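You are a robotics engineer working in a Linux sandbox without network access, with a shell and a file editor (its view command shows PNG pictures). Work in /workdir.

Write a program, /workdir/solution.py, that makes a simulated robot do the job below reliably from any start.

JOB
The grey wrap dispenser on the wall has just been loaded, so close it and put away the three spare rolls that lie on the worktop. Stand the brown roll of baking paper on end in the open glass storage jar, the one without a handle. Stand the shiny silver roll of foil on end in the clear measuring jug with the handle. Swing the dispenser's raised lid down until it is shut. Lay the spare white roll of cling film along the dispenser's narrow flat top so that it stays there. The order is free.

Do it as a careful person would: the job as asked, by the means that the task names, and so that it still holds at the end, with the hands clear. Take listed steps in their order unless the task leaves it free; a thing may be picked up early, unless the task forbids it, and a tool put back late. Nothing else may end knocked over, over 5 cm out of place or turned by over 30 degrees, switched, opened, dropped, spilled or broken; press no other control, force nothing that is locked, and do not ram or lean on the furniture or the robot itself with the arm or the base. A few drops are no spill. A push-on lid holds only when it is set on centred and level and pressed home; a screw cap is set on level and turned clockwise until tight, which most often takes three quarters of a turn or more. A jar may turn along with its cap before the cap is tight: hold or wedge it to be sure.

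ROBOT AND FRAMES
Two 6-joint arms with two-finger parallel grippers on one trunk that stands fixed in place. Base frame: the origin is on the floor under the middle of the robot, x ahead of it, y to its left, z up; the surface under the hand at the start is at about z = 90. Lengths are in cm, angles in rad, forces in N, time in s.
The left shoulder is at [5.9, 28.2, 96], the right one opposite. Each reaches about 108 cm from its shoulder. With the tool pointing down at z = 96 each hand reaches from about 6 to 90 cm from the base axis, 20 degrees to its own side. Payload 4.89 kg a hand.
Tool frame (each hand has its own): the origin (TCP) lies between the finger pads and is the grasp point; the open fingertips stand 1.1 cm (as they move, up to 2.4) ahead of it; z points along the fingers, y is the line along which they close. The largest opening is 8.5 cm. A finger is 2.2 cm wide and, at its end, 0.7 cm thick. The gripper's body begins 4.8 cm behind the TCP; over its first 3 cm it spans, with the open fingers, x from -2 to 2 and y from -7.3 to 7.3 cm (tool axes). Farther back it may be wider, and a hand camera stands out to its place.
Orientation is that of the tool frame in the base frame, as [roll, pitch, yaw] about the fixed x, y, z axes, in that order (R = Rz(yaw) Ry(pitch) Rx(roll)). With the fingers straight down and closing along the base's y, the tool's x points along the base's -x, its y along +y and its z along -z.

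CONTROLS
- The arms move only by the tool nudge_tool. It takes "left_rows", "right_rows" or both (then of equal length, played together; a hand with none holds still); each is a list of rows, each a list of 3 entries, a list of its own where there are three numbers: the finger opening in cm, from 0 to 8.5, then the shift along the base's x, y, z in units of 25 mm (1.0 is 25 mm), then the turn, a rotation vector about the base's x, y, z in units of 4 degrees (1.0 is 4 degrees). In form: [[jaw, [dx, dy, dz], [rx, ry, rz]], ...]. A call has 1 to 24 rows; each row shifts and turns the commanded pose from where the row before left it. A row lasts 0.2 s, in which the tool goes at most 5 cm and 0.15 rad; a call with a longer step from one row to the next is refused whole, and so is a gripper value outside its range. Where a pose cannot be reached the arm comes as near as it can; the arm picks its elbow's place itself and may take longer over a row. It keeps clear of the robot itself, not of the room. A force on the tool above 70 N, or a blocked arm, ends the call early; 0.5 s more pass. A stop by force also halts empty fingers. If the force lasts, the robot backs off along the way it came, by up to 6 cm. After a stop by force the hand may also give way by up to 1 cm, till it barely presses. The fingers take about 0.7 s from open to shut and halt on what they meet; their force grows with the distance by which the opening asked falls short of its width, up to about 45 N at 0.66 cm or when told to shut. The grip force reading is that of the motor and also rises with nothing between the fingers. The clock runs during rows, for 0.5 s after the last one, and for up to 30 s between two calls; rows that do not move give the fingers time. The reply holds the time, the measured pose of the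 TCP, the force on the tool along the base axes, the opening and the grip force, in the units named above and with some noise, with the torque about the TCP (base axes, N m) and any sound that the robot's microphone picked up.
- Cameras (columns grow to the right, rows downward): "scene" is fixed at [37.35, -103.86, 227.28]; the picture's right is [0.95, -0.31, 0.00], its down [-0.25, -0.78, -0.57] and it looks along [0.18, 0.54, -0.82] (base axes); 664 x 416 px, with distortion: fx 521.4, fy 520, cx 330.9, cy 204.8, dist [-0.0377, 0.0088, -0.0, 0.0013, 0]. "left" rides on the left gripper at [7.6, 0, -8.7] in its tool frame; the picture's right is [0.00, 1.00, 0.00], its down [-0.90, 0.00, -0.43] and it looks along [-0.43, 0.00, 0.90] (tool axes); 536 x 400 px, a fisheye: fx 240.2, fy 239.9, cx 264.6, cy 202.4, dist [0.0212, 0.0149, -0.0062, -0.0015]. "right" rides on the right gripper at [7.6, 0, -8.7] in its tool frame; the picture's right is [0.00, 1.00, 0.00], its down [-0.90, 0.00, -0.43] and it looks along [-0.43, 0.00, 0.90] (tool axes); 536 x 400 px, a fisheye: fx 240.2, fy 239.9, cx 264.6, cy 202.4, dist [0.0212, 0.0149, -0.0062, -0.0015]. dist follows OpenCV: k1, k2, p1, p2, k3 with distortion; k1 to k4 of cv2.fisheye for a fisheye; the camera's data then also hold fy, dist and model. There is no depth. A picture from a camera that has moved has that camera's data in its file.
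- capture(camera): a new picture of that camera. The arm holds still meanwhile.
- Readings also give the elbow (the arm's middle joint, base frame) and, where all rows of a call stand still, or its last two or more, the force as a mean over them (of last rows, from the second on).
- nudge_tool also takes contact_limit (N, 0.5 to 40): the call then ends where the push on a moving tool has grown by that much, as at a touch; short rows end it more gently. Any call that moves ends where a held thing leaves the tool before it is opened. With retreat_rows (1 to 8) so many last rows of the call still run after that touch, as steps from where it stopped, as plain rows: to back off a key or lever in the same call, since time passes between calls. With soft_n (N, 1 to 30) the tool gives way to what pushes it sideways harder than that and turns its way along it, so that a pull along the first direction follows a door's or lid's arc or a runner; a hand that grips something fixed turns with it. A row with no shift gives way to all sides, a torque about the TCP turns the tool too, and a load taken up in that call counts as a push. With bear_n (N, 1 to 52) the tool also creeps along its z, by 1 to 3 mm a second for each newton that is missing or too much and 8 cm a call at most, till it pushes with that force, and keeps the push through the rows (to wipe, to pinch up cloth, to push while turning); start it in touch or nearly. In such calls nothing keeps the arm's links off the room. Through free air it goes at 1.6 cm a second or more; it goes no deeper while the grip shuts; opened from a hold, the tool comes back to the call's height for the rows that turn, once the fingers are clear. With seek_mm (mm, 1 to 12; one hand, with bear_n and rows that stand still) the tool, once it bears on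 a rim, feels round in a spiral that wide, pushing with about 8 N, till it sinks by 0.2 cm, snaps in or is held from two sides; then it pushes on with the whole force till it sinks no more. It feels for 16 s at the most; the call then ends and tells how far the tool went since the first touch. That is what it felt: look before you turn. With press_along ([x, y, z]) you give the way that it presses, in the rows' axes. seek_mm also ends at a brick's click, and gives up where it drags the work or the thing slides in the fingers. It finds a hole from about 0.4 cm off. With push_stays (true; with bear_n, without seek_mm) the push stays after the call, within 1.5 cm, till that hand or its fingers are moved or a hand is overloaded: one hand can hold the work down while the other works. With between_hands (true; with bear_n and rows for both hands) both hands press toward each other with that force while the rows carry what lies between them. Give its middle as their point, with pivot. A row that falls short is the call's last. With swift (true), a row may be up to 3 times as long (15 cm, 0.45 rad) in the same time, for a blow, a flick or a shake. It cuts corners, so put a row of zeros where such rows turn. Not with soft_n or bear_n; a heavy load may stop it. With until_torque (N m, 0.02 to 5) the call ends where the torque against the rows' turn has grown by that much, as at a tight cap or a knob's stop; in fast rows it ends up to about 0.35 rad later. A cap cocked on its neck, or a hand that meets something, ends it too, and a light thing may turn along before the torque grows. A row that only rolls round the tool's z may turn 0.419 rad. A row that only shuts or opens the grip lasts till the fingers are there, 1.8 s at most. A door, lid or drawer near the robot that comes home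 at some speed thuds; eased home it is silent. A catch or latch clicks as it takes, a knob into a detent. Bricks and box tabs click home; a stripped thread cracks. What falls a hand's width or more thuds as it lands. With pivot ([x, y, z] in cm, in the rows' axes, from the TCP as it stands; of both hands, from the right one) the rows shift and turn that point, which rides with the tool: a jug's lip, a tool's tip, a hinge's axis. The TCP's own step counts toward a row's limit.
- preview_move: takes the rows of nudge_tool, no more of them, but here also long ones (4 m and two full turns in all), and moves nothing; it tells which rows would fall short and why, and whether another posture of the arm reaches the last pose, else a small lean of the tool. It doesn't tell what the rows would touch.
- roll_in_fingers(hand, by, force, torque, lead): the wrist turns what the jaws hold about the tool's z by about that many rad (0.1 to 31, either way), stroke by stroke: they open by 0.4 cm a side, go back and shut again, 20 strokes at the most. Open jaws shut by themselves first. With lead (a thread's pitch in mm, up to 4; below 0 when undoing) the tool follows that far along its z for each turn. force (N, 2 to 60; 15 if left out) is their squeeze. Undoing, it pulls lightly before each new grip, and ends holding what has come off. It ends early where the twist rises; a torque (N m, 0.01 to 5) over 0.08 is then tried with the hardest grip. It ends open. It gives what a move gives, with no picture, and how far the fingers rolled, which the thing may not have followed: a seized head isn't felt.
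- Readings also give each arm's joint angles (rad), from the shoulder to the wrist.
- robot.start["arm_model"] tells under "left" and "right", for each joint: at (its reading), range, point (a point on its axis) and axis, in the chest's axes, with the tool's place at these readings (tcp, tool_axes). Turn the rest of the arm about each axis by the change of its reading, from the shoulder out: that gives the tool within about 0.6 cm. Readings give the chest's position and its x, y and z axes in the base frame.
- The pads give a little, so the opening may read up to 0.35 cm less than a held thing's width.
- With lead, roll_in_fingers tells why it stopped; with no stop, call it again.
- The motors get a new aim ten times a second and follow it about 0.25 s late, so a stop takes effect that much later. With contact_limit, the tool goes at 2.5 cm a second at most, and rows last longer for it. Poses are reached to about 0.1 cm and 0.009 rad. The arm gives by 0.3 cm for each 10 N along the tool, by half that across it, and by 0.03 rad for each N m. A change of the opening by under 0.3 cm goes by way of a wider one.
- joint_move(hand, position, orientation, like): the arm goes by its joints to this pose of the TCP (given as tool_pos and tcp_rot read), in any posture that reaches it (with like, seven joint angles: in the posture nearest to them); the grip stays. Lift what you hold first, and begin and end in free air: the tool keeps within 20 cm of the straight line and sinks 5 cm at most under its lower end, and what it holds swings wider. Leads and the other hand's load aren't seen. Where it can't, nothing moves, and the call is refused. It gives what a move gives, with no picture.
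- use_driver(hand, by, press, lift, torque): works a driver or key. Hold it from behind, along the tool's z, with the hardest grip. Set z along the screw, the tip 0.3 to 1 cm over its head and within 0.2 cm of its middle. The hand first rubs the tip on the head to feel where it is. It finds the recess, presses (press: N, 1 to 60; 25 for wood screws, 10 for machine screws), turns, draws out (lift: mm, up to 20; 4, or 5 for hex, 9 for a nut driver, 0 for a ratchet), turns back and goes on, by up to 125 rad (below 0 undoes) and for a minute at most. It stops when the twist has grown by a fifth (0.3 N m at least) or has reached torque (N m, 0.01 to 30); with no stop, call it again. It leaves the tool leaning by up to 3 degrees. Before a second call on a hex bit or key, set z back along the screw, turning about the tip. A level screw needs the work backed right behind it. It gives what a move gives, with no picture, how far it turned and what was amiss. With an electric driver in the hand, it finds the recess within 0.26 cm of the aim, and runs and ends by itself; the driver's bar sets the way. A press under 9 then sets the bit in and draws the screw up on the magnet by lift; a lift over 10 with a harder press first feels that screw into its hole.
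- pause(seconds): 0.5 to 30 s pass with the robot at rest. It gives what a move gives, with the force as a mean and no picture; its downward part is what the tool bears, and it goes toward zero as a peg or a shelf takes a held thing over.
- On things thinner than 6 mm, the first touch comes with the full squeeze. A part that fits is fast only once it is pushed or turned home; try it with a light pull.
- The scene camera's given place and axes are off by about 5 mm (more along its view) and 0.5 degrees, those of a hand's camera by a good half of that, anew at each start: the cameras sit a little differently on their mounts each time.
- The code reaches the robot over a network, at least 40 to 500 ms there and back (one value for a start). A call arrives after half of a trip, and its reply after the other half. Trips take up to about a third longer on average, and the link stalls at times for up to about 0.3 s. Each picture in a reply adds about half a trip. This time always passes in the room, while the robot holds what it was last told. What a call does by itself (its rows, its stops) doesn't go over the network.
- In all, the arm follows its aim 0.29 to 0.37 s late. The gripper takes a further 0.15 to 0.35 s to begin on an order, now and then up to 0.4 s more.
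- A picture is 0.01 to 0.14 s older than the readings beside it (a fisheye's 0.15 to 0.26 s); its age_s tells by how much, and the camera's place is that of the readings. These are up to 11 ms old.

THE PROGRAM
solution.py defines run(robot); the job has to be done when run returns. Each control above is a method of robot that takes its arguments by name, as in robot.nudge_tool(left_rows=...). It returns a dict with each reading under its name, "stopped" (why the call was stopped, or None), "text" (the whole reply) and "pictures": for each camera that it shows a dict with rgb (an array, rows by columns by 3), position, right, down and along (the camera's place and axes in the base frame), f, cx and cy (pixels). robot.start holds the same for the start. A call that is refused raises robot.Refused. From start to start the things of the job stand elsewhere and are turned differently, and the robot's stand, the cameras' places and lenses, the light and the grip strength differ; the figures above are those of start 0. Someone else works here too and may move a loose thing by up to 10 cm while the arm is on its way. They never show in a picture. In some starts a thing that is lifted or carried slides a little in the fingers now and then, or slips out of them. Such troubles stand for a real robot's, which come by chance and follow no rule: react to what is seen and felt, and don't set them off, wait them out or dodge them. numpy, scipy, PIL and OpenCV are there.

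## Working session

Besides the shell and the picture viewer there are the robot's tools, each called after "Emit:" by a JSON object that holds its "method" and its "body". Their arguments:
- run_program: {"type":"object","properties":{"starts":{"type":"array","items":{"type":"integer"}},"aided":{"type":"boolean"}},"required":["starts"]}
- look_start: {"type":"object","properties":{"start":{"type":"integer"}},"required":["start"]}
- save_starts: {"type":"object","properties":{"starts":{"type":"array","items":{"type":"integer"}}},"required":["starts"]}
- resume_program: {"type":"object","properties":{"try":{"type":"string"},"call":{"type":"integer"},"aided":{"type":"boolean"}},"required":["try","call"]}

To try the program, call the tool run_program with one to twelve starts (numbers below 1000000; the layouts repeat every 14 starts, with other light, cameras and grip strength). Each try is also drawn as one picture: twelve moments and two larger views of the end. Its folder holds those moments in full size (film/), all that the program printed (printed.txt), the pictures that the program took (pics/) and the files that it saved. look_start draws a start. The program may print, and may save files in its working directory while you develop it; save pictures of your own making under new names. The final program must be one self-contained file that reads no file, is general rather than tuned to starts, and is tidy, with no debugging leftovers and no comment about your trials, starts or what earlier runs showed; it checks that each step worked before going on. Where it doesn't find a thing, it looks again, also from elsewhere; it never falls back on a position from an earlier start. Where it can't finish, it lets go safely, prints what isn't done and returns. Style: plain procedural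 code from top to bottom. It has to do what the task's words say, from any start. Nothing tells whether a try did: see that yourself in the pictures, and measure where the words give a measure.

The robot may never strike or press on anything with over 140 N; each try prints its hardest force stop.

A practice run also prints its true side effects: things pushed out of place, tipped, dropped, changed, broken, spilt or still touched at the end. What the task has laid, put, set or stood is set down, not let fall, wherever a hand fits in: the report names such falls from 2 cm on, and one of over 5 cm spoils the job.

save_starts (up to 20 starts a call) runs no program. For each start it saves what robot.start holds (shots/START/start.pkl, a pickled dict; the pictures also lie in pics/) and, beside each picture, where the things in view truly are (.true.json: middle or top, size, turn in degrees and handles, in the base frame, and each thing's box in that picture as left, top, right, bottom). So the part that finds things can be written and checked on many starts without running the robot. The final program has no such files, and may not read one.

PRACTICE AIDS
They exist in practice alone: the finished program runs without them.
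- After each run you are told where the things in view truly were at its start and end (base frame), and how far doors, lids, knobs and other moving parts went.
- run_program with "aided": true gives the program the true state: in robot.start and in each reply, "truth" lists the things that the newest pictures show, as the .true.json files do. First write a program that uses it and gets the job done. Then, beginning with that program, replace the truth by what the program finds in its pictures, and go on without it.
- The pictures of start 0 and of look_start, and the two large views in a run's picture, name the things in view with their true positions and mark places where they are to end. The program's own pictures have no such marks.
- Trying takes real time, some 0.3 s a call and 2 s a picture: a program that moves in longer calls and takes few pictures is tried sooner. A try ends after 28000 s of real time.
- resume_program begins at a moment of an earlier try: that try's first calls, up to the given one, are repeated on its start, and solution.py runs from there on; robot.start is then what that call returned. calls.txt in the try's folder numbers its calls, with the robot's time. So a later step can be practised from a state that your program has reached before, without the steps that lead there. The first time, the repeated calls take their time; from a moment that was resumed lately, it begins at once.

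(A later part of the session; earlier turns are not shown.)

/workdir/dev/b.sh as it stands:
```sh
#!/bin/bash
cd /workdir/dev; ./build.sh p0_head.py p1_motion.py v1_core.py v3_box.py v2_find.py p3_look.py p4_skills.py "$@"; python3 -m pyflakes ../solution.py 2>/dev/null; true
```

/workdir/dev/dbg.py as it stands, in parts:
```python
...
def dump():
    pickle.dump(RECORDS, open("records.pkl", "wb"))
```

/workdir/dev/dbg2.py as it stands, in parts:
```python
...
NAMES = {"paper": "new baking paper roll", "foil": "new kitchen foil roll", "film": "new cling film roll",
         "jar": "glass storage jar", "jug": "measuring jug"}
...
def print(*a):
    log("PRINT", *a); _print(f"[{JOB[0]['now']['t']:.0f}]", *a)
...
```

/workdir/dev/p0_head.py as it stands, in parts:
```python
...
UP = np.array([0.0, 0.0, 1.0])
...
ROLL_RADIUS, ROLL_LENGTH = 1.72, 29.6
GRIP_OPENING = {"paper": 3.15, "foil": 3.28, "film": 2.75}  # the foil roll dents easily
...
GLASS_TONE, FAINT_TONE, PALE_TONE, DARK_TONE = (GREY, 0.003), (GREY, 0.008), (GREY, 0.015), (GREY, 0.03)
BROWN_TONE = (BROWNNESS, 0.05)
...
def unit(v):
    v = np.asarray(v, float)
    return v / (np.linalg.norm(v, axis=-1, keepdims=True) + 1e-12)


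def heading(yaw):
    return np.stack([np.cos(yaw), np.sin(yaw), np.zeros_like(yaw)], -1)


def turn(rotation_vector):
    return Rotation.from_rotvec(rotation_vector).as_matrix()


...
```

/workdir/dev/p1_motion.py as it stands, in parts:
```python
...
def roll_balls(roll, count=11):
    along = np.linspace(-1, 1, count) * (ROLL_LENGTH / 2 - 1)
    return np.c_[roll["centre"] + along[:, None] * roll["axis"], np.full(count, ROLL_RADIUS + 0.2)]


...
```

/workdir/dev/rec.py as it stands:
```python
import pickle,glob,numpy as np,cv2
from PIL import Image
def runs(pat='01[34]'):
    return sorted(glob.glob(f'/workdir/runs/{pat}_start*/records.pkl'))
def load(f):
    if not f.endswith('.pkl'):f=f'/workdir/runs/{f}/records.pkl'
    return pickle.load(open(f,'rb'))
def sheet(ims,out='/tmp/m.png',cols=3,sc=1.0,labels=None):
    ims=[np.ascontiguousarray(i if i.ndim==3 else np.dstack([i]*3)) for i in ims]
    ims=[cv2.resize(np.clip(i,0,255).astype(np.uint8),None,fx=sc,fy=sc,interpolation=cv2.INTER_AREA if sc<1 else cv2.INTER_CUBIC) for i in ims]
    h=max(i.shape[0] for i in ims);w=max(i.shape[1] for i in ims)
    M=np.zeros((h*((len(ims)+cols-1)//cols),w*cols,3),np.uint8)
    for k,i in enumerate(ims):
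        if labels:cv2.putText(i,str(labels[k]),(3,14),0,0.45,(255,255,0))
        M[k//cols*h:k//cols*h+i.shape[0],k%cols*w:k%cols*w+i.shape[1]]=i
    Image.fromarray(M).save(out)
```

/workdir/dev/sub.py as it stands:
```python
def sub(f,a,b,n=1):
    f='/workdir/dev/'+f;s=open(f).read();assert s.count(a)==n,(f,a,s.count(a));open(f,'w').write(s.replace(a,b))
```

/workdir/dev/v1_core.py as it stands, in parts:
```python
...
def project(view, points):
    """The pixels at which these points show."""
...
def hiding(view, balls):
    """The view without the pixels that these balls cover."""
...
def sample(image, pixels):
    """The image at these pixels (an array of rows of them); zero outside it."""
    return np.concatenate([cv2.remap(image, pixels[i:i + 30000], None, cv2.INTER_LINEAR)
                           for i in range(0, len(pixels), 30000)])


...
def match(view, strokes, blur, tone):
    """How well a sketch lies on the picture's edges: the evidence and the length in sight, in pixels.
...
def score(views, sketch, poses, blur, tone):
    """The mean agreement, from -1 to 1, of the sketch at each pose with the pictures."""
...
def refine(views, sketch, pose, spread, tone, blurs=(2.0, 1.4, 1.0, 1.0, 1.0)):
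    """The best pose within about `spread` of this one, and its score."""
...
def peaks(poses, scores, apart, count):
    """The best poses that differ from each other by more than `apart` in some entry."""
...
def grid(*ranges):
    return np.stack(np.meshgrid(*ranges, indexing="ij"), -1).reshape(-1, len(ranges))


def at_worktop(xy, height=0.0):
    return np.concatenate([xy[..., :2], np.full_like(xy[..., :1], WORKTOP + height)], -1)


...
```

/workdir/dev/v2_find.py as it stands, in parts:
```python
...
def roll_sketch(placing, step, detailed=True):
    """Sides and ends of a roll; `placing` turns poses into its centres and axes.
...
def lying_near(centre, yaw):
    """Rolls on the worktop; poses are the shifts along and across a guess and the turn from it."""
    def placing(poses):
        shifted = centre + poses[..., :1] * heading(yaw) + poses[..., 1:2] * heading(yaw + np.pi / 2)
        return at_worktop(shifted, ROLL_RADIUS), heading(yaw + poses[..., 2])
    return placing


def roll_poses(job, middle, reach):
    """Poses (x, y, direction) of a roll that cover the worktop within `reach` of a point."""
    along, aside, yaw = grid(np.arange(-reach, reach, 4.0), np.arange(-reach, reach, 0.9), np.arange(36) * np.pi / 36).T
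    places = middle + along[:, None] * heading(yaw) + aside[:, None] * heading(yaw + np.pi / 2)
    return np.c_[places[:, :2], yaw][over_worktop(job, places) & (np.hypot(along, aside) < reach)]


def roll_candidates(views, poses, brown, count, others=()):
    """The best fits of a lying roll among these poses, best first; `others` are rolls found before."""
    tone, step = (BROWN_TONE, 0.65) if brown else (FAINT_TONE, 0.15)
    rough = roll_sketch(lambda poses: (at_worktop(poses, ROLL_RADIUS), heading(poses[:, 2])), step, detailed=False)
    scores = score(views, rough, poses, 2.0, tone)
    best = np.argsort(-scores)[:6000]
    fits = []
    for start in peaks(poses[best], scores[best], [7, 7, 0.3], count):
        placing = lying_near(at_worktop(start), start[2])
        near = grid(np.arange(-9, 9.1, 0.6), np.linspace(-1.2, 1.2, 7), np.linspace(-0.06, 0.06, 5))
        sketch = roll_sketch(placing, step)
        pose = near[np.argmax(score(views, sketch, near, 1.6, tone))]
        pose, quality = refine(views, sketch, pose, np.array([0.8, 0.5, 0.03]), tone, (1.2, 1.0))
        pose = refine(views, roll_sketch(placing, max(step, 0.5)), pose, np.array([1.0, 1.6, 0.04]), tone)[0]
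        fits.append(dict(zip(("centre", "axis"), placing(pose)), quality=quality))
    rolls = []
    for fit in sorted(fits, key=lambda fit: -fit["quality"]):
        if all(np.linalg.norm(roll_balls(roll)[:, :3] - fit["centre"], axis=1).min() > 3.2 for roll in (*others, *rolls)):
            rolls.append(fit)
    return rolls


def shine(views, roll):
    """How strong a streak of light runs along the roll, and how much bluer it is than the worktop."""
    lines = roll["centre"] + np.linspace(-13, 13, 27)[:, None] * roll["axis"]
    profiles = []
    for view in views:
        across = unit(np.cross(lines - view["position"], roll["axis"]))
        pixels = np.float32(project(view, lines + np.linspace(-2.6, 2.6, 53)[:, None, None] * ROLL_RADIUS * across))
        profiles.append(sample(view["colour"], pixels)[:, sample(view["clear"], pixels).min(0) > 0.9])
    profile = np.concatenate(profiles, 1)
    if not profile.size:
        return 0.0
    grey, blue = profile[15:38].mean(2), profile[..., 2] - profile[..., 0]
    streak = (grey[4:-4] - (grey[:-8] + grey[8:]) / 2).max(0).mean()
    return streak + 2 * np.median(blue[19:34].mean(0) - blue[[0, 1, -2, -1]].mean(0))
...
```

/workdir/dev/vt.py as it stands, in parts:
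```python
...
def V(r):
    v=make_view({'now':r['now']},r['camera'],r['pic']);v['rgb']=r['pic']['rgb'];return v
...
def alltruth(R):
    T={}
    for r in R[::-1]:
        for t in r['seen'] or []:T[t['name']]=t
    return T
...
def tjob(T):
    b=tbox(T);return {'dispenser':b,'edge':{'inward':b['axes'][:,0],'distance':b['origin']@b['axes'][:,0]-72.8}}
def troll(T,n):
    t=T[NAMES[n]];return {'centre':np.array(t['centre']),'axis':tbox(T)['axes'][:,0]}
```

```bash
cd /workdir/dev; cat > ds.py <<'E'
exec(open('/workdir/dev/vt.py').read())
def dataset(pat='01[3-9]'):
    out=[]
    for f in runs(pat)+(runs('0[2-9]?') if pat=='01[3-9]' else []):
        R=load(f);T=alltruth(R)
        if not all(NAMES[n] in T for n in NAMES) or 'dispenser top' not in T: continue
        sv=[r for r in R if 'survey' in r['by']][:4] or [r for r in R if r['by']=='look_at/look_round'][2:6]
        close=[r for r in R if r['by'].startswith('pick_roll')][:8]
        out.append((f.split('/')[-2],T,sv,close,R))
    return out
def which(T,roll):
    for n in GRIP_OPENING:
        t=troll(T,n);d=roll['centre']-t['centre'];al=d@t['axis'];ac=np.linalg.norm(d-al*t['axis'])
        if ac<1.3 and abs(al)<10 and abs(roll['axis']@t['axis'])>0.995:return n,al,ac
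    return None,0,0
def aimed(T,r):
    p=np.array(r['now'][r['camera']+'_tool_pos'])
    return min(GRIP_OPENING,key=lambda n:np.linalg.norm(np.cross((p-troll(T,n)['centre'])*[1,1,0],troll(T,n)['axis'])))
E
cat > /tmp/a.py <<'E'
exec(open('/workdir/dev/ds.py').read())
def strip(view,roll,along,across):
    lines=roll['centre']+along[:,None]*roll['axis']
    side=unit(np.cross(lines-view['position'],roll['axis']))
    px=np.float32(project(view,lines[:,None]+across[:,None]*ROLL_RADIUS*side[:,None]))
    return sample(view['colour'],px),sample(view['clear'],px)
D=dataset();ims=[]
print([d[0] for d in D])
for name,T,sv,close,R in D:
    if name not in('018_start118','018_start119','016_start7','016_start10'):continue
    for n in ('film','foil'):
        for r in sv+[c for c in close if aimed(T,c)==n][:2]:
            c,m=strip(V(r),troll(T,n),np.arange(-22,22,0.2),np.linspace(-2.6,2.6,41))
            g=c.mean(2);mu=np.median(g[m>0.9]) if (m>0.9).any() else 0
            ims.append(np.pad(np.clip(128+400*(g-mu),0,255)*(m>0.9),2))
sheet(ims,cols=24,sc=1.5)
E
python3 /tmp/a.py
```

```text
['013_start1', '013_start2', '013_start4', '013_start6', '013_start7', '013_start8', '014_start10', '014_start12', '014_start13', '014_start14', '014_start8', '014_start9', '015_start0', '015_start8', '016_start1', '016_start10', '016_start13', '016_start2', '016_start4', '016_start6', '016_start7', '016_start9', '018_start118', '018_start119']
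```

View /tmp/m.png

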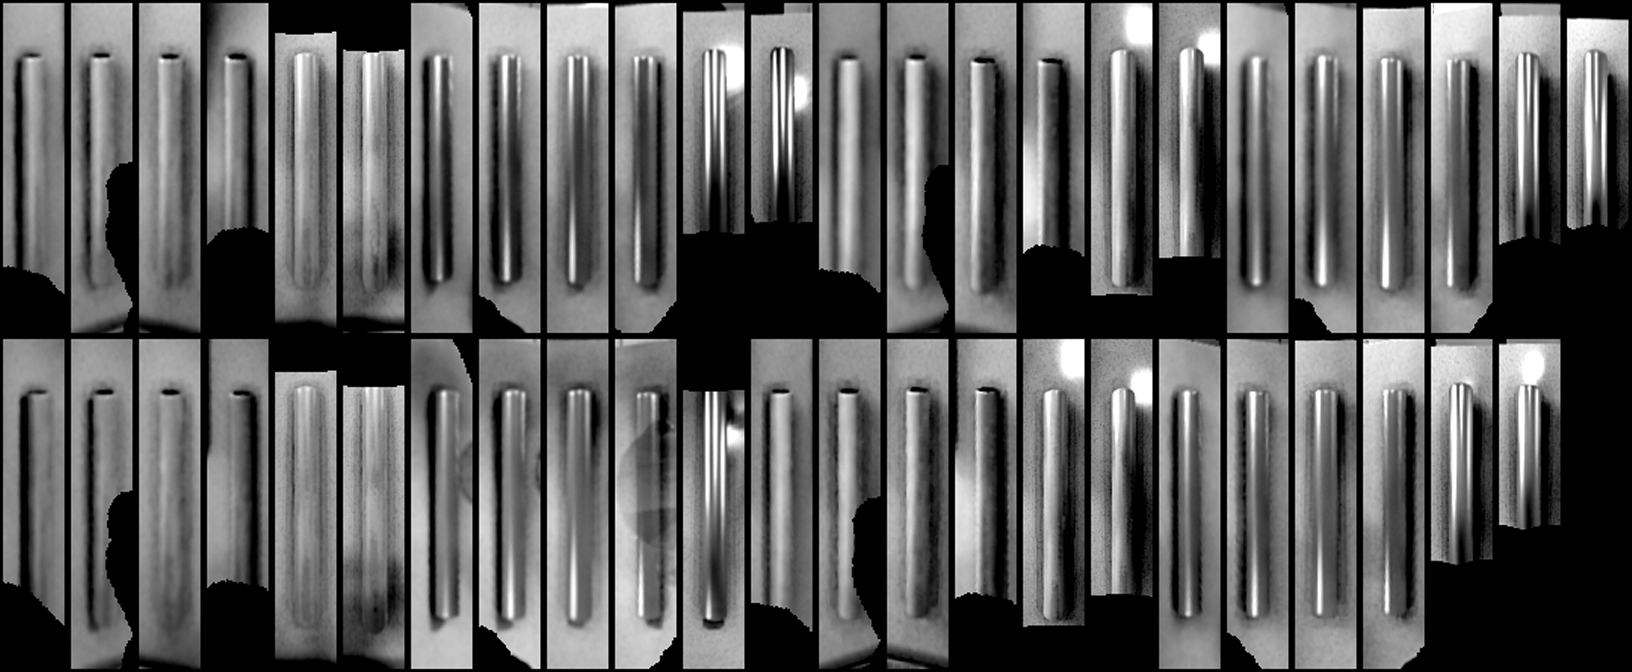

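```bash
cd /workdir/dev; cat > /tmp/ext.py <<'E'
def strip(view, roll, along, across):
    lines = roll["centre"] + along[:, None] * roll["axis"]
    sideways = ROLL_RADIUS * unit(np.cross(lines - view["position"], roll["axis"]))
    pixels = np.float32(project(view, lines[:, None] + across[:, None] * sideways[:, None]))
    return sample(view["colour"], pixels), sample(view["clear"], pixels).min(1) > 0.9

PAR=dict(th=0.4,w=1.5,sa=2,sc=1.0,fl=0.3)
def find_ends(views, roll):
    along = np.arange(-30, 30, 0.25)
    alike, in_sight = 0 * along, 0 * along
    for view in views:
        colour, clear = strip(view, roll, along, np.arange(-PAR['w'], PAR['w']+0.01, 0.1))
        slopes = np.diff(cv2.GaussianBlur(colour.mean(2), (0, 0), PAR['sc'], sigmaY=PAR['sa']), axis=1)
        slopes -= slopes.mean(1, keepdims=True)
        middle = clear & (np.abs(along) < 9)
        if middle.sum() > 16:
            profile = np.median(slopes[middle], 0)
            sizes = np.sqrt((slopes ** 2).sum(1) + PAR['fl']**2 * profile @ profile + 1e-5)
            alike += clear * (slopes @ unit(profile)) / sizes
            in_sight += clear
    shifts = np.arange(-10, 10.1, 0.25)
    beyond = np.abs(along - shifts[:, None]) - ROLL_LENGTH / 2
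    best = np.argmax((beyond < 0) @ (alike - PAR['th'] * in_sight) - 0.05 * np.abs(shifts))
    on, off = beyond[best] < 0, (beyond[best] > 1) & (beyond[best] < 5)
    return shifts[best], on @ alike / (on @ in_sight + 8) - max(0,off @ alike / (off @ in_sight + 4))
E
cat > /tmp/a.py <<'E'
exec(open('/workdir/dev/ds.py').read());exec(open('/tmp/ext.py').read())
D=dataset();cases=[]
for name,T,sv,close,R in D:
    S=[V(r) for r in sv]
    for n in GRIP_OPENING:
        cases.append(('survey',n,name,T,S))
        for c in [c for c in close if aimed(T,c)==n][:2]:cases.append(('close',n,name,T,[V(c)]))
def ev(show=False):
    rng=np.random.default_rng(0);res={}
    for kind,n,name,T,S in cases:
        t=troll(T,n)
        for k in range(4):
            a=rng.uniform(-6,6);ax=turn([0,0,rng.normal()*0.008])@t['axis']
            g={'centre':t['centre']+a*t['axis']+rng.normal()*0.25*np.cross(UP,t['axis']),'axis':ax}
            s,q=find_ends(S,g);res.setdefault((kind,n),[]).append((s+a,q))
            if show and abs(s+a)>1.8:print(kind,n,name,round(a,1),round(s+a,1),round(q,2))
    return ' | '.join(f"{k[0][0]} {k[1]} {np.mean(np.array(v)[:,0]):.1f}±{np.std(np.array(v)[:,0]):.1f} mx{np.abs(np.array(v)[:,0]).max():.1f} q{np.min(np.array(v)[:,1]):.2f}" for k,v in res.items())
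print(ev(True))
for k,vs in dict(th=(0.25,0.33,0.5),w=(1.1,1.3,1.8),sa=(1,4),sc=(0.6,1.6),fl=(0.1,0.6)).items():
    o=PAR[k]
    for v in vs:PAR[k]=v;print(k,v,ev())
    PAR[k]=o
E
python3 /tmp/a.py
```

```text
close paper 013_start1 1.4 11.4 0.65
close paper 013_start1 5.8 12.5 0.7
close paper 013_start1 2.3 12.3 0.7
close paper 013_start1 2.7 12.2 0.7
close foil 013_start1 -3.1 5.4 0.52
close foil 013_start1 -2.0 6.0 0.57
close foil 013_start1 3.6 6.6 0.68
close foil 013_start1 1.0 4.5 0.31
close foil 013_start1 -3.6 -13.6 0.32
close foil 013_start1 -4.7 -14.7 0.52
close film 013_start1 -3.2 -2.0 0.36
close film 013_start1 -2.8 -1.8 0.47
close paper 013_start2 -3.1 -1.8 0.87
close paper 013_start2 0.6 -1.9 0.86
close paper 013_start2 -2.5 -11.3 0.04
close paper 013_start2 1.5 11.5 0.59
close paper 013_start2 0.6 -8.1 0.05
close paper 013_start2 -4.3 -14.3 0.32
close foil 013_start2 4.4 4.4 0.41
close foil 013_start2 -0.8 5.4 0.55
close foil 013_start2 3.3 3.3 0.44
close foil 013_start2 4.4 4.4 0.43
close foil 013_start2 -1.9 -11.9 0.18
close foil 013_start2 -3.8 -13.8 0.52
close foil 013_start2 2.0 -4.5 0.33
close foil 013_start2 3.0 -7.0 0.13
close film 013_start2 5.5 -2.0 0.61
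close film 013_start2 -1.3 -2.3 0.56
close film 013_start2 -0.3 -2.3 0.48
close paper 013_start4 0.9 -2.1 0.81
close paper 013_start4 3.8 -6.2 0.12
close paper 013_start4 5.0 -5.0 0.17
close paper 013_start4 -1.4 -6.7 0.13
close paper 013_start4 3.4 -6.6 0.14
close foil 013_start4 4.2 6.2 0.51
close foil 013_start4 3.9 7.4 0.6
close foil 013_start4 0.0 -10.0 0.37
close foil 013_start4 -0.3 -10.3 0.22
close foil 013_start4 -2.5 -12.5 0.5
close foil 013_start4 -4.9 -13.9 0.52
close paper 013_start6 2.6 -4.6 0.78
close paper 013_start6 -5.1 -4.6 0.73
close paper 013_start6 -4.2 -4.7 0.74
close paper 013_start6 -4.4 -13.6 0.25
close paper 013_start6 4.8 -5.2 0.21
close paper 013_start6 3.9 -6.1 0.1
close paper 013_start6 -2.9 -12.9 0.17
close foil 013_start6 -0.4 2.4 0.59
close foil 013_start6 4.0 13.3 0.67
close foil 013_start6 5.0 13.5 0.68
close foil 013_start6 3.0 13.0 0.61
close film 013_start6 5.8 9.8 0.64
close film 013_start6 0.3 8.8 0.43
close film 013_start6 2.1 11.8 0.32
close film 013_start6 1.5 10.2 0.47
close film 013_start6 2.3 11.3 0.46
close film 013_start6 0.2 9.7 0.44
close paper 013_start7 -3.6 -13.6 0.6
close paper 013_start7 1.3 11.3 0.53
close paper 013_start7 0.1 10.1 0.58
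close paper 013_start7 -5.1 -10.8 0.41
close foil 013_start7 0.7 2.2 0.71
close foil 013_start7 -5.0 -15.0 0.49
close foil 013_start7 -2.9 -12.9 0.26
close foil 013_start7 -3.8 -13.8 0.5
close foil 013_start7 5.5 14.0 0.63
close film 013_start7 -0.8 -5.8 0.43
close film 013_start7 3.4 3.4 0.53
close film 013_start7 0.1 -6.4 0.38
close film 013_start7 -4.2 -5.7 0.46
close paper 013_start8 -1.0 3.3 0.45
close paper 013_start8 2.0 3.2 0.45
close paper 013_start8 1.0 3.5 0.44
close foil 013_start8 4.7 6.4 0.57
close foil 013_start8 2.7 5.7 0.5
close foil 013_start8 2.2 6.2 0.55
close foil 013_start8 2.0 5.8 0.5
close foil 013_start8 -0.9 -1.9 0.26
close foil 013_start8 2.5 11.8 0.32
close foil 013_start8 3.0 12.2 0.45
close film 013_start8 -5.9 -2.4 0.39
close paper 014_start10 -4.2 -14.2 0.24
close paper 014_start10 4.3 11.8 0.71
close paper 014_start10 -4.2 -14.2 0.33
close paper 014_start10 4.2 11.7 0.71
close foil 014_start10 -0.4 4.1 0.61
close foil 014_start10 5.5 6.2 0.62
close foil 014_start10 5.3 6.6 0.64
close foil 014_start10 1.4 -8.6 -0.04
close foil 014_start10 -3.9 -13.9 0.41
close foil 014_start10 -4.4 -14.4 0.44
close foil 014_start10 3.5 13.0 0.67
close film 014_start10 -2.1 -9.1 0.52
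close film 014_start10 -2.1 -8.6 0.37
close film 014_start10 -4.9 -6.2 0.34
close paper 014_start12 1.9 10.6 0.54
close paper 014_start12 -1.1 8.9 0.64
close paper 014_start12 4.3 10.8 0.47
close paper 014_start12 2.3 10.5 0.47
close foil 014_start12 1.7 4.2 0.5
close foil 014_start12 3.8 12.3 0.68
close foil 014_start12 -5.6 -15.6 0.55
close foil 014_start12 -5.8 -7.8 0.34
close foil 014_start12 3.2 10.7 0.63
close paper 014_start13 5.1 11.3 0.58
close paper 014_start13 3.2 8.9 0.68
close paper 014_start13 -1.4 7.9 0.71
close paper 014_start13 1.7 8.7 0.7
close foil 014_start13 3.6 5.9 0.55
close foil 014_start13 3.8 6.3 0.51
close foil 014_start13 0.5 4.8 0.56
close foil 014_start13 2.2 11.4 0.7
close foil 014_start13 3.2 11.7 0.69
close foil 014_start13 4.3 11.5 0.7
close foil 014_start13 1.5 11.3 0.73
close paper 014_start14 -5.5 -7.8 0.34
close paper 014_start14 -5.1 -1.9 0.39
close paper 014_start14 -4.9 -1.9 0.37
close paper 014_start14 2.7 9.7 0.62
close foil 014_start14 3.5 3.8 0.55
close foil 014_start14 2.2 3.2 0.58
close foil 014_start14 -0.5 5.7 0.33
close foil 014_start14 0.1 7.9 0.33
close foil 014_start14 3.9 12.4 0.68
close foil 014_start14 -2.8 3.2 0.24
close paper 014_start8 4.0 3.2 0.44
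close paper 014_start8 -1.4 1.9 0.49
close paper 014_start8 2.2 2.5 0.49
close foil 014_start8 2.2 6.0 0.6
close foil 014_start8 1.1 5.4 0.53
close foil 014_start8 3.4 5.7 0.55
close foil 014_start8 0.6 4.1 0.45
close foil 014_start8 -5.8 -15.8 0.35
close foil 014_start8 1.3 10.3 0.34
close foil 014_start8 4.1 11.3 0.57
close foil 014_start8 4.9 11.9 0.67
close film 014_start8 3.8 -2.4 0.55
close film 014_start8 -3.9 -2.1 0.51
close paper 014_start9 -1.8 -2.1 0.77
close paper 014_start9 -4.9 -1.9 0.76
close paper 014_start9 -2.8 -2.3 0.76
close paper 014_start9 1.5 -8.5 0.18
close paper 014_start9 -1.8 -7.1 0.13
close paper 014_start9 3.4 -6.6 0.15
close paper 014_start9 -2.8 -9.0 0.22
close foil 014_start9 5.5 5.8 0.64
close foil 014_start9 -0.1 5.2 0.46
close foil 014_start9 3.9 11.7 0.58
close foil 014_start9 -1.6 2.1 0.31
close foil 014_start9 -6.0 -4.7 0.36
close foil 014_start9 1.4 7.2 0.26
close film 014_start9 -1.8 -9.6 0.47
close film 014_start9 -4.3 -10.1 0.54
close film 014_start9 -2.3 -10.3 0.45
close film 014_start9 -1.5 -10.0 0.43
close paper 015_start0 -3.1 -1.9 0.84
close paper 015_start0 5.9 -1.9 0.85
close paper 015_start0 -1.5 -2.0 0.85
close paper 015_start0 -3.9 -1.9 0.84
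close paper 015_start0 -5.8 -1.8 0.84
close foil 015_start0 4.5 4.7 0.66
close foil 015_start0 5.6 4.3 0.61
close foil 015_start0 5.1 6.1 0.47
close foil 015_start8 3.7 4.4 0.69
close foil 015_start8 1.9 4.2 0.67
close foil 015_start8 -5.0 2.3 0.57
close foil 015_start8 -0.4 4.1 0.64
close foil 015_start8 1.2 5.9 0.51
close foil 015_start8 1.4 5.9 0.51
close foil 016_start1 -2.9 3.1 0.6
close foil 016_start1 0.9 3.9 0.72
close foil 016_start1 -0.2 3.6 0.69
close foil 016_start1 -4.3 3.0 0.58
close foil 016_start1 3.2 6.4 0.61
close foil 016_start1 4.3 6.6 0.63
close foil 016_start1 5.8 6.8 0.69
close foil 016_start1 1.2 5.9 0.53
close foil 016_start10 5.0 2.0 0.65
close foil 016_start10 4.1 2.9 0.62
close foil 016_start10 -3.3 3.7 0.6
close foil 016_start10 -1.4 2.6 0.59
close foil 016_start13 2.8 6.5 0.54
close foil 016_start13 5.4 7.9 0.52
close paper 016_start2 -4.8 -1.8 0.86
close paper 016_start2 -0.8 -1.8 0.88
close paper 016_start2 -0.8 -1.8 0.87
close paper 016_start2 -1.3 -2.0 0.85
close paper 016_start2 3.8 -2.2 0.85
close paper 016_start2 -2.8 -2.0 0.86
close foil 016_start2 3.0 3.0 0.61
close foil 016_start2 4.1 3.9 0.58
close foil 016_start2 5.9 6.1 0.5
close paper 016_start4 0.8 -1.9 0.83
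close paper 016_start4 3.4 -2.1 0.8
close foil 016_start4 5.0 5.0 0.64
close foil 016_start4 3.1 3.8 0.53
close film 016_start4 -1.4 -3.4 0.52
close paper 016_start6 4.4 -4.8 0.81
close paper 016_start6 -0.2 -5.0 0.81
close paper 016_start6 -3.2 -5.0 0.8
close paper 016_start6 -0.6 -4.8 0.8
close foil 016_start6 5.7 3.0 0.5
close foil 016_start7 4.1 3.3 0.65
close paper 016_start9 -0.6 -1.9 0.85
close paper 016_start9 1.4 -2.1 0.79
close paper 016_start9 -0.6 -2.1 0.79
close paper 016_start9 1.9 -1.9 0.85
close paper 016_start9 0.3 -2.5 0.74
close paper 016_start9 -0.7 -2.0 0.76
close paper 016_start9 -3.6 -2.1 0.76
close paper 016_start9 0.9 -2.1 0.77
close foil 016_start9 2.5 3.7 0.62
close foil 016_start9 2.1 2.1 0.59
close foil 016_start9 4.9 5.9 0.51
close foil 016_start9 4.5 6.0 0.52
close foil 018_start118 -2.6 -9.1 0.58
close foil 018_start118 2.1 -5.4 0.4
close foil 018_start118 -3.0 -9.0 0.63
close foil 018_start118 3.7 -3.6 0.55
close film 018_start118 2.0 -2.0 0.64
close film 018_start118 -5.0 -3.0 0.61
s paper 0.1±0.3 mx0.8 q0.80 | c paper -0.9±4.9 mx14.3 q0.04 | s foil 0.1±0.5 mx1.2 q0.63 | c foil 1.6±6.2 mx15.8 q-0.04 | s film 0.2±0.3 mx0.9 q0.71 | c film -0.3±2.7 mx11.8 q0.32
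th 0.25 s paper 0.1±0.3 mx0.8 q0.80 | c paper -1.6±4.6 mx14.3 q-0.09 | s foil 0.2±0.5 mx1.2 q0.63 | c foil 0.1±5.9 mx15.8 q-0.04 | s film 0.2±0.3 mx0.8 q0.71 | c film -0.4±1.9 mx9.3 q0.32
th 0.33 s paper 0.1±0.3 mx0.8 q0.80 | c paper -1.5±4.7 mx14.3 q-0.09 | s foil 0.1±0.5 mx1.2 q0.63 | c foil 1.0±6.1 mx15.8 q-0.04 | s film 0.2±0.3 mx0.8 q0.71 | c film -0.5±2.2 mx10.1 q0.33
th 0.5 s paper 0.0±0.3 mx0.8 q0.81 | c paper -0.5±5.0 mx14.3 q0.04 | s foil 0.1±0.5 mx1.2 q0.63 | c foil 2.8±6.3 mx15.8 q-0.04 | s film 0.2±0.3 mx0.9 q0.71 | c film -0.3±3.4 mx12.1 q0.31
w 1.1 s paper -0.1±0.3 mx1.2 q0.75 | c paper -0.9±4.8 mx14.4 q-0.02 | s foil 0.1±0.7 mx4.1 q0.58 | c foil 1.1±5.5 mx16.0 q0.01 | s film 0.3±0.3 mx1.0 q0.58 | c film -0.3±2.4 mx11.6 q0.25
w 1.3 s paper -0.0±0.3 mx1.4 q0.76 | c paper -1.2±4.7 mx14.3 q-0.03 | s foil 0.1±0.5 mx1.2 q0.59 | c foil 1.3±6.0 mx15.8 q0.17 | s film 0.2±0.3 mx1.0 q0.67 | c film -0.4±2.8 mx11.1 q0.35
w 1.8 s paper 0.1±0.3 mx0.8 q0.80 | c paper -0.6±4.9 mx15.1 q-0.02 | s foil 0.1±0.5 mx1.2 q0.65 | c foil 1.4±6.3 mx15.8 q0.00 | s film 0.2±0.2 mx0.8 q0.75 | c film -0.4±2.5 mx10.6 q0.26
sa 1 s paper -0.0±0.2 mx0.6 q0.82 | c paper -0.7±4.9 mx14.3 q0.03 | s foil 0.1±0.4 mx1.0 q0.63 | c foil 1.6±6.2 mx15.8 q-0.05 | s film 0.2±0.2 mx0.8 q0.72 | c film -0.3±2.8 mx11.8 q0.30
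sa 4 s paper 0.2±0.4 mx0.9 q0.72 | c paper -1.3±4.9 mx14.3 q0.03 | s foil 0.0±0.8 mx2.0 q0.59 | c foil 1.4±6.2 mx15.8 q-0.03 | s film 0.0±0.3 mx0.8 q0.69 | c film -0.4±2.7 mx11.1 q0.33
sc 0.6 s paper 0.1±0.3 mx0.8 q0.79 | c paper -0.6±4.6 mx14.2 q0.03 | s foil 0.2±0.5 mx1.5 q0.61 | c foil 1.6±6.1 mx15.8 q-0.05 | s film 0.2±0.3 mx0.8 q0.70 | c film -0.4±3.3 mx12.1 q0.33
sc 1.6 s paper 0.0±0.3 mx0.7 q0.81 | c paper -1.3±5.0 mx15.1 q-0.07 | s foil 0.0±0.4 mx1.2 q0.63 | c foil 2.4±6.3 mx15.8 q-0.02 | s film 0.2±0.3 mx1.0 q0.72 | c film -0.4±2.1 mx9.8 q0.34
fl 0.1 s paper 0.1±0.3 mx1.0 q0.78 | c paper -1.4±4.6 mx14.3 q-0.11 | s foil 0.1±0.6 mx1.6 q0.59 | c foil 1.4±6.2 mx15.8 q-0.04 | s film 0.2±0.3 mx0.9 q0.65 | c film -0.3±2.7 mx11.8 q0.33
fl 0.6 s paper -0.0±0.3 mx0.6 q0.74 | c paper 0.0±5.2 mx14.3 q0.03 | s foil 0.1±0.4 mx1.2 q0.57 | c foil 1.9±6.3 mx15.8 q-0.05 | s film 0.2±0.3 mx0.9 q0.65 | c film -0.5±3.1 mx11.8 q0.29
```

```bash
cd /workdir/dev; cat > /tmp/a.py <<'E'
exec(open('/workdir/dev/ds.py').read());exec(open('/tmp/ext.py').read())
from multiprocessing import Pool
D=dataset()
def one(i):
    name,T,sv,close,R=D[i];job=tjob(T);S=[V(r) for r in sv];out=[]
    b=job['dispenser'];mid=at_worktop(b['origin']-40*b['axes'][:,0])
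    poses=roll_poses(job,mid,80)
    for brown,count in((True,6),(False,14)):
        for c in roll_candidates(S,poses,brown,count):
            s,q=find_ends(S,c);n,al,ac=which(T,c)
            near=min(np.linalg.norm(roll_balls(troll(T,k),31)[:,:3]-c['centre'],axis=1).min() for k in GRIP_OPENING)
            out.append((name,brown,n,al,al+s*np.sign(c['axis']@troll(T,'foil')['axis']),ac,c['quality'],q,shine(S,c),(b['origin']-c['centre'])@b['axes'][:,0],near))
    return out
with Pool(2) as p:res=sum(p.map(one,range(len(D))),[])
pickle.dump(res,open('/tmp/res.pkl','wb'))
for brown in(True,False):
    for n in('paper','film','foil'):
        a=np.array([r[3:9] for r in res if r[1]==brown and r[2]==n])
        if len(a):print(brown,n,len(a),'min',a.min(0).round(2),'max',a.max(0).round(2))
    F=sorted([r for r in res if r[1]==brown and r[2] is None],key=lambda r:-r[6]-r[7])
    for r in F[:14 if not brown else 5]:print('  F',r[0],np.round(r[6:],2))
E
time python3 /tmp/a.py
```

```text
True paper 24 min [-0.58 -0.37  0.05  0.61  0.84 -1.17] max [ 0.25  0.45  0.6   0.73  0.93 -1.08]
  F 016_start10 [ 0.2   0.66 -0.47 26.68 50.11]
False paper 14 min [-0.54 -0.54  0.43  0.54  0.82 -0.99] max [ 0.08  0.43  1.13  0.61  0.91 -0.77]
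False film 24 min [-0.73 -0.26  0.03  0.43  0.79  0.07] max [1.   0.75 0.53 0.61 0.9  0.22]
False foil 24 min [-0.58 -0.43  0.02  0.46  0.61  0.2 ] max [0.54 0.97 0.63 0.59 0.84 0.46]
  F 013_start7 [ 0.58  0.91 -0.85 53.76  1.55]
  F 016_start7 [ 0.57  0.89 -0.85 53.67  1.5 ]
  F 015_start0 [ 0.6   0.82 -0.95 54.29  1.4 ]
  F 014_start10 [ 0.57  0.86 -0.83 54.17  1.47]
  F 015_start8 [ 0.57  0.85 -0.8  54.03  1.33]
  F 014_start12 [ 0.56  0.86 -0.57 53.9   1.97]
  F 013_start8 [ 0.56  0.85 -0.67 54.08  1.78]
  F 014_start8 [ 0.57  0.82 -0.75 54.11  1.76]
  F 016_start1 [ 0.39  0.74  0.65 52.53  4.95]
  F 015_start0 [ 0.42  0.7   0.65 56.65  4.42]
  F 016_start6 [ 0.4   0.72  0.66 56.11  5.29]
  F 014_start8 [ 0.38  0.73  0.66 53.77  4.45]
  F 013_start4 [ 0.4   0.68  0.69 53.21  5.32]
  F 018_start118 [ 0.34  0.71  0.66 54.52  5.47]
real	2m38.619s
user	4m53.251s
sys	0m9.087s
```

```bash
cd /workdir/dev; cat > /tmp/a.py <<'E'
import pickle,numpy as np
res=pickle.load(open('/tmp/res.pkl','rb'))
F=sorted([r for r in res if not r[1] and r[2] is None and r[10]>7],key=lambda r:-r[6]-r[7])
for r in F[:10]:print('  F',r[0],np.round(r[6:],2))
print()
for r in [r for r in F if r[9]>12][:8]:print('  F',r[0],np.round(r[6:],2))
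T=sorted([r for r in res if not r[1] and r[2] in('film','foil')],key=lambda r:r[6]+r[7])
for r in T[:5]:print('T',r[0],r[2],np.round(r[6:9],2))
import collections
d=collections.defaultdict(dict)
for r in T:d[r[0]][r[2]]=r[8]
print(sorted(round(v['foil']-v['film'],2) for v in d.values()))
E
python3 /tmp/a.py
```

```text
  F 014_start14 [ 0.3   0.52  0.1  70.13 21.49]
  F 018_start119 [ 0.39  0.36  0.08  7.23 13.03]
  F 018_start118 [ 0.27  0.44  0.29 71.34 11.58]
  F 014_start12 [ 0.37  0.34  0.07  6.87 13.35]
  F 014_start9 [ 0.4   0.28  0.07  6.48 14.26]
  F 016_start10 [ 0.32  0.35  0.16 70.   31.43]
  F 016_start7 [ 0.35  0.32  0.07  5.76 14.89]
  F 016_start10 [ 0.38  0.29  0.08  6.62 14.84]
  F 013_start7 [ 0.38  0.26  0.06  5.77 14.59]
  F 013_start2 [ 0.39  0.24  0.07  6.92 16.53]

  F 014_start14 [ 0.3   0.52  0.1  70.13 21.49]
  F 018_start118 [ 0.27  0.44  0.29 71.34 11.58]
  F 016_start10 [ 0.32  0.35  0.16 70.   31.43]
  F 014_start10 [ 0.3   0.32  0.15 70.23 31.63]
T 016_start1 foil [0.5  0.61 0.46]
T 018_start118 foil [0.48 0.68 0.23]
T 013_start1 foil [0.51 0.71 0.45]
T 016_start7 foil [0.48 0.75 0.23]
T 013_start6 foil [0.52 0.72 0.37]
[np.float32(0.08), np.float32(0.1), np.float32(0.1), np.float32(0.11), np.float32(0.11), np.float32(0.11), np.float32(0.11), np.float32(0.12), np.float32(0.12), np.float32(0.13), np.float32(0.13), np.float32(0.13), np.float32(0.14), np.float32(0.14), np.float32(0.15), np.float32(0.16), np.float32(0.16), np.float32(0.19), np.float32(0.19), np.float32(0.21), np.float32(0.21), np.float32(0.23), np.float32(0.23), np.float32(0.24)]
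```

```bash
cd /workdir/dev; python3 - <<'E'
from sub import sub
sub('v2_find.py','''def roll_candidates(views, poses, brown, count, others=()):
    """The best fits of a lying roll among these poses, best first; `others` are rolls found before."""
    tone, step = (BROWN_TONE, 0.65) if brown else (FAINT_TONE, 0.15)
    rough = roll_sketch(lambda poses: (at_worktop(poses, ROLL_RADIUS), heading(poses[:, 2])), step, detailed=False)
    scores = score(views, rough, poses, 2.0, tone)
    best = np.argsort(-scores)[:6000]
    fits = []
    for start in peaks(poses[best], scores[best], [7, 7, 0.3], count):
        placing = lying_near(at_worktop(start), start[2])
        near = grid(np.arange(-9, 9.1, 0.6), np.linspace(-1.2, 1.2, 7), np.linspace(-0.06, 0.06, 5))
        sketch = roll_sketch(placing, step)
        pose = near[np.argmax(score(views, sketch, near, 1.6, tone))]
        pose, quality = refine(views, sketch, pose, np.array([0.8, 0.5, 0.03]), tone, (1.2, 1.0))
        pose = refine(views, roll_sketch(placing, max(step, 0.5)), pose, np.array([1.0, 1.6, 0.04]), tone)[0]
        fits.append(dict(zip(("centre", "axis"), placing(pose)), quality=quality))
    rolls = []
    for fit in sorted(fits, key=lambda fit: -fit["quality"]):
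        if all(np.linalg.norm(roll_balls(roll)[:, :3] - fit["centre"], axis=1).min() > 3.2 for roll in (*others, *rolls)):
            rolls.append(fit)
    return rolls


def shine(views, roll):
    """How strong a streak of light runs along the roll, and how much bluer it is than the worktop."""
    lines = roll["centre"] + np.linspace(-13, 13, 27)[:, None] * roll["axis"]
    profiles = []
    for view in views:
        across = unit(np.cross(lines - view["position"], roll["axis"]))
        pixels = np.float32(project(view, lines + np.linspace(-2.6, 2.6, 53)[:, None, None] * ROLL_RADIUS * across))
        profiles.append(sample(view["colour"], pixels)[:, sample(view["clear"], pixels).min(0) > 0.9])
    profile = np.concatenate(profiles, 1)
    if not profile.size:
        return 0.0
    grey, blue = profile[15:38].mean(2), profile[..., 2] - profile[..., 0]
''','''def fit_roll(views, start, reach, brown):
    """The lying roll that fits best near a pose (x, y, direction), up to `reach` along it."""
    tone, step = (BROWN_TONE, 0.65) if brown else (FAINT_TONE, 0.15)
    placing = lying_near(at_worktop(start), start[2])
    near = grid(np.arange(-reach, reach + 0.1, 0.6), np.linspace(-1.2, 1.2, 7), np.linspace(-0.06, 0.06, 5))
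    sketch = roll_sketch(placing, step)
    pose = near[np.argmax(score(views, sketch, near, 1.6, tone))]
    pose, quality = refine(views, sketch, pose, np.array([0.8, 0.5, 0.03]), tone, (1.2, 1.0))
    pose = refine(views, roll_sketch(placing, max(step, 0.5)), pose, np.array([1.0, 1.6, 0.04]), tone)[0]
    return dict(zip(("centre", "axis"), placing(pose)), quality=quality)


def roll_candidates(views, poses, brown, count):
    """Fits of a lying roll from the most promising of these poses."""
    tone, step = (BROWN_TONE, 0.65) if brown else (FAINT_TONE, 0.15)
    rough = roll_sketch(lambda poses: (at_worktop(poses, ROLL_RADIUS), heading(poses[:, 2])), step, detailed=False)
    scores = score(views, rough, poses, 2.0, tone)
    best = np.argsort(-scores)[:6000]
    return [fit_roll(views, start, 9, brown) for start in peaks(poses[best], scores[best], [7, 7, 0.3], count)]


def cross_sections(view, roll, along, radii):
    """The colours across the roll, out to so many radii, at these places along it; and which are in sight."""
    middles = roll["centre"] + along[:, None] * roll["axis"]
    across = ROLL_RADIUS * unit(np.cross(middles - view["position"], roll["axis"]))
    pixels = np.float32(project(view, middles[:, None] + np.arange(-radii, radii + 0.01, 0.1)[:, None] * across[:, None]))
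    return sample(view["colour"], pixels), sample(view["clear"], pixels).min(1) > 0.9


def evenness(views, roll):
    """How much more alike the cross sections are along the roll than beyond its ends."""
    along = np.arange(-20, 20, 0.25)
    alike, in_sight = 0 * along, 0 * along
    for view in views:
        colours, clear = cross_sections(view, roll, along, 1.5)
        slopes = np.diff(cv2.GaussianBlur(colours.mean(2), (0, 0), 1, sigmaY=2), axis=1)
        slopes -= slopes.mean(1, keepdims=True)
        middle = clear & (np.abs(along) < 9)
        if middle.sum() > 16:
            usual = np.median(slopes[middle], 0)
            alike += clear * (slopes @ unit(usual)) / np.sqrt((slopes ** 2).sum(1) + 0.1 * usual @ usual + 1e-5)
            in_sight += clear
    on, beyond = np.abs(along) < ROLL_LENGTH / 2, np.abs(along) > ROLL_LENGTH / 2 + 1
    return on @ alike / (on @ in_sight + 8) - max(0, beyond @ alike / (beyond @ in_sight + 4))


def shine(views, roll):
    """How strong a streak of light runs along the roll, and how much bluer it is than the worktop."""
    sections = [cross_sections(view, roll, np.linspace(-13, 13, 27), 2.6) for view in views]
    profile = np.concatenate([colours[clear] for colours, clear in sections]).swapaxes(0, 1)
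    if not profile.size:
        return 0.0
    grey, blue = profile[15:38].mean(2), profile[..., 2] - profile[..., 0]
''')
E
cat > /tmp/a.py <<'E'
exec(open('/workdir/dev/ds.py').read())
from multiprocessing import Pool
D=[d for d in dataset() if d[0][:3]>'014']
def noedge(job,view):
    b=job['dispenser']
    pts=at_worktop(b['origin']-72.8*b['axes'][:,0]+np.arange(-90,90,1.0)[:,None]*b['axes'][:,1])
    return hiding(view,np.c_[pts,np.full(len(pts),1.3)])
def one(i):
    name,T,sv,close,R=D[i];job=tjob(T);out=[];rng=np.random.default_rng(i);seen=set()
    for c in close:
        n=aimed(T,c);t=troll(T,n);v=V(c)
        if n in seen and False:continue
        v=noedge(job,v) if n!='paper' else v
        for k in GRIP_OPENING:
            if k!=n and (k=='paper' or n=='film'):v=hiding(v,roll_balls(troll(T,k),30)+[0,0,0,0.5])
        y=np.arctan2(t['axis'][1],t['axis'][0])
        best=max(roll_candidates([v],roll_poses(job,t['centre'],14),n=='paper',5),key=lambda r:r['quality'])
        st=fit_roll([v],np.r_[t['centre'][:2]+rng.normal(size=2)*0.3,y],1.2,n=='paper')
        row=[name,n,st['quality'],best['quality'],np.linalg.norm(best['centre']-t['centre']),np.linalg.norm(st['centre']-t['centre']),shine([v],st)]
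        for d in([5,0],[-5,0],[9,0],[-9,0],[0,3],[0,-4],[3,6]):
            p=t['centre']+d[0]*t['axis']+d[1]*np.cross(UP,t['axis'])
            f=fit_roll([v],np.r_[p[:2],y],1.2,n=='paper')
            row.append(f['quality'])
        out.append(row)
    return out
with Pool(2) as p:res=sum(p.map(one,range(len(D))),[])
np.set_printoptions(linewidth=200,precision=2,suppress=True)
for n in GRIP_OPENING:
    a=np.array([r[2:] for r in res if r[1]==n]);print(n,len(a),'stay q',a[:,0].min().round(2),'best-stay',np.sort(a[:,1]-a[:,0])[-3:],'best err',np.sort(a[:,2])[-3:],'stay err',a[:,3].max().round(2),'shine',np.sort(a[:,4])[[0,1,-2,-1]])
    g=a[:,1:2]-a[:,5:]
    print('  gain min',g.min(0),'\n  gain med',np.median(g,0),'\n  q max',a[:,5:].max(0))
E
time python3 /tmp/a.py
```

```text
paper 21 stay q 0.67 best-stay [0.01 0.01 0.01] best err [0.65 0.73 0.85] stay err 0.77 shine [-1.16 -1.15 -1.08 -1.06]
  gain min [0.1  0.08 0.15 0.17 0.41 0.58 0.66] 
  gain med [0.12 0.09 0.17 0.23 0.52 0.68 0.68] 
  q max [0.64 0.62 0.59 0.54 0.28 0.1  0.02]
foil 27 stay q 0.51 best-stay [0.02 0.03 0.04] best err [7.09 7.1  7.29] stay err 1.22 shine [0.37 0.39 0.65 0.72]
  gain min [ 0.12 -0.01  0.18  0.    0.11  0.15  0.26] 
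  gain med [0.17 0.02 0.22 0.05 0.27 0.27 0.4 ] 
  q max [0.55 0.68 0.48 0.67 0.44 0.43 0.27]
film 28 stay q 0.44 best-stay [0.02 0.02 0.03] best err [0.84 1.01 3.7 ] stay err 1.03 shine [0.07 0.08 0.22 0.25]
  gain min [0.09 0.   0.15 0.06 0.18 0.24 0.21] 
  gain med [0.15 0.1  0.25 0.15 0.27 0.39 0.36] 
  q max [0.62 0.64 0.56 0.59 0.49 0.36 0.33]
real	0m46.216s
user	1m18.429s
sys	0m3.071s
```

```bash
cd /workdir/dev; cat > /tmp/a.py <<'E'
exec(open('/workdir/dev/ds.py').read())
D=[d for d in dataset() if d[0][:3]>'014']
def noedge(job,view):
    b=job['dispenser']
    pts=at_worktop(b['origin']-72.8*b['axes'][:,0]+np.arange(-90,90,1.0)[:,None]*b['axes'][:,1])
    return hiding(view,np.c_[pts,np.full(len(pts),1.3)])
C=[]
for name,T,sv,close,R in D:
    job=tjob(T)
    for c in close:
        n=aimed(T,c);t=troll(T,n);v=V(c);v2=noedge(job,v)
        y=np.arctan2(t['axis'][1],t['axis'][0])
        st=fit_roll([v],np.r_[t['centre'][:2],y],1.2,n=='paper')
        C.append((name,n,v,v2,st,(st['centre']-t['centre'])@t['axis']))
sh=np.arange(-12,12.1,0.25)
np.set_printoptions(linewidth=200,precision=1,suppress=True)
for mask in(0,1):
  for th,step,blur in((0.2,0.15,1.2),(0.35,0.15,1.2),(0.25,0.5,1.2),(0.25,0.0,1.0),(0.25,0.15,2.0)):
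    o={}
    for name,n,v,v2,st,e in C:
        tone,s=(BROWN_TONE,0.65) if n=='paper' else (FAINT_TONE,step)
        vv=v2 if mask else v
        sk=roll_sketch(lying_near(st['centre'],np.arctan2(st['axis'][1],st['axis'][0])),s)
        ev,ins=match(vv,sk(vv,np.c_[sh-e,0*sh,0*sh]),blur,tone);f=ev-th*ins
        g=[f.max()-f[np.abs(sh-d)<1.3].max() for d in(0,5,-5,9,-9)]
        o.setdefault(n,[]).append(g)
    print(mask,th,step,blur,*[f"{n} null {np.max(np.array(a)[:,0]):.0f} min {np.array(a)[:,1:].min(0)} p20 {np.percentile(np.array(a)[:,1:],20,axis=0)}" for n,a in o.items() if n!='paper'],sep=' | ')
E
time python3 /tmp/a.py
```

```text
0 | 0.2 | 0.15 | 1.2 | film null 0 min [ 51.3  12.6 144.5  71.7] p20 [106.5  69.  179.5 114.7] | foil null 51 min [ 97.7   0.  123.   19.6] p20 [102.6   0.2 145.1  73.8]
0 | 0.35 | 0.15 | 1.2 | film null 0 min [ 51.1   0.  116.1  55.5] p20 [ 99.2  55.5 162.8  92.8] | foil null 36 min [ 85.4   0.  108.8  16.6] p20 [ 93.9   0.  125.4  79.1]
0 | 0.25 | 0.5 | 1.2 | film null 0 min [ 49.4  10.7 126.6  74.5] p20 [109.1  67.6 181.4 110.7] | foil null 53 min [79.6  0.  94.3 15.2] p20 [ 85.3   0.2 116.9  59.2]
0 | 0.25 | 0.0 | 1.0 | film null 0 min [ 41.7   7.8 120.4  61.6] p20 [ 96.8  59.3 162.9  99.3] | foil null 40 min [ 93.7   0.  132.9  17.8] p20 [104.1   0.  140.8  75.6]
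0 | 0.25 | 0.15 | 2.0 | film null 0 min [ 99.7  10.1 130.2  59.3] p20 [118.2  63.1 201.3 107.5] | foil null 58 min [ 81.5   0.  100.6  21.7] p20 [100.8   0.  131.1  65.2]
1 | 0.2 | 0.15 | 1.2 | film null 0 min [ 48.2   8.2 141.2  69.7] p20 [ 99.9  51.7 174.9  99.6] | foil null 40 min [ 84.9   3.2 122.9   9.3] p20 [101.3  13.7 138.5  49.7]
1 | 0.35 | 0.15 | 1.2 | film null 4 min [ 50.3   0.  116.1  55.1] p20 [ 96.5  41.2 156.9  83.3] | foil null 33 min [ 78.6   0.  107.7   5.2] p20 [ 94.5  10.1 122.9  55.7]
1 | 0.25 | 0.5 | 1.2 | film null 1 min [ 48.4   7.1 126.8  75.1] p20 [106.8  52.9 174.6  99.1] | foil null 44 min [77.1  0.  95.4 11.6] p20 [ 85.3  17.  115.5  54. ]
1 | 0.25 | 0.0 | 1.0 | film null 2 min [ 38.1   2.8 113.1  57.3] p20 [ 85.   47.4 158.3  86.6] | foil null 33 min [ 87.9   3.1 123.8   6.4] p20 [101.9  10.8 140.   50.3]
1 | 0.25 | 0.15 | 2.0 | film null 0 min [ 96.7   0.3 127.2  56.7] p20 [116.5  51.4 198.2 100.5] | foil null 53 min [75.5  0.  99.3  7.4] p20 [ 90.5  12.9 121.7  38.7]
real	0m38.193s
user	0m29.149s
sys	0m9.146s
```

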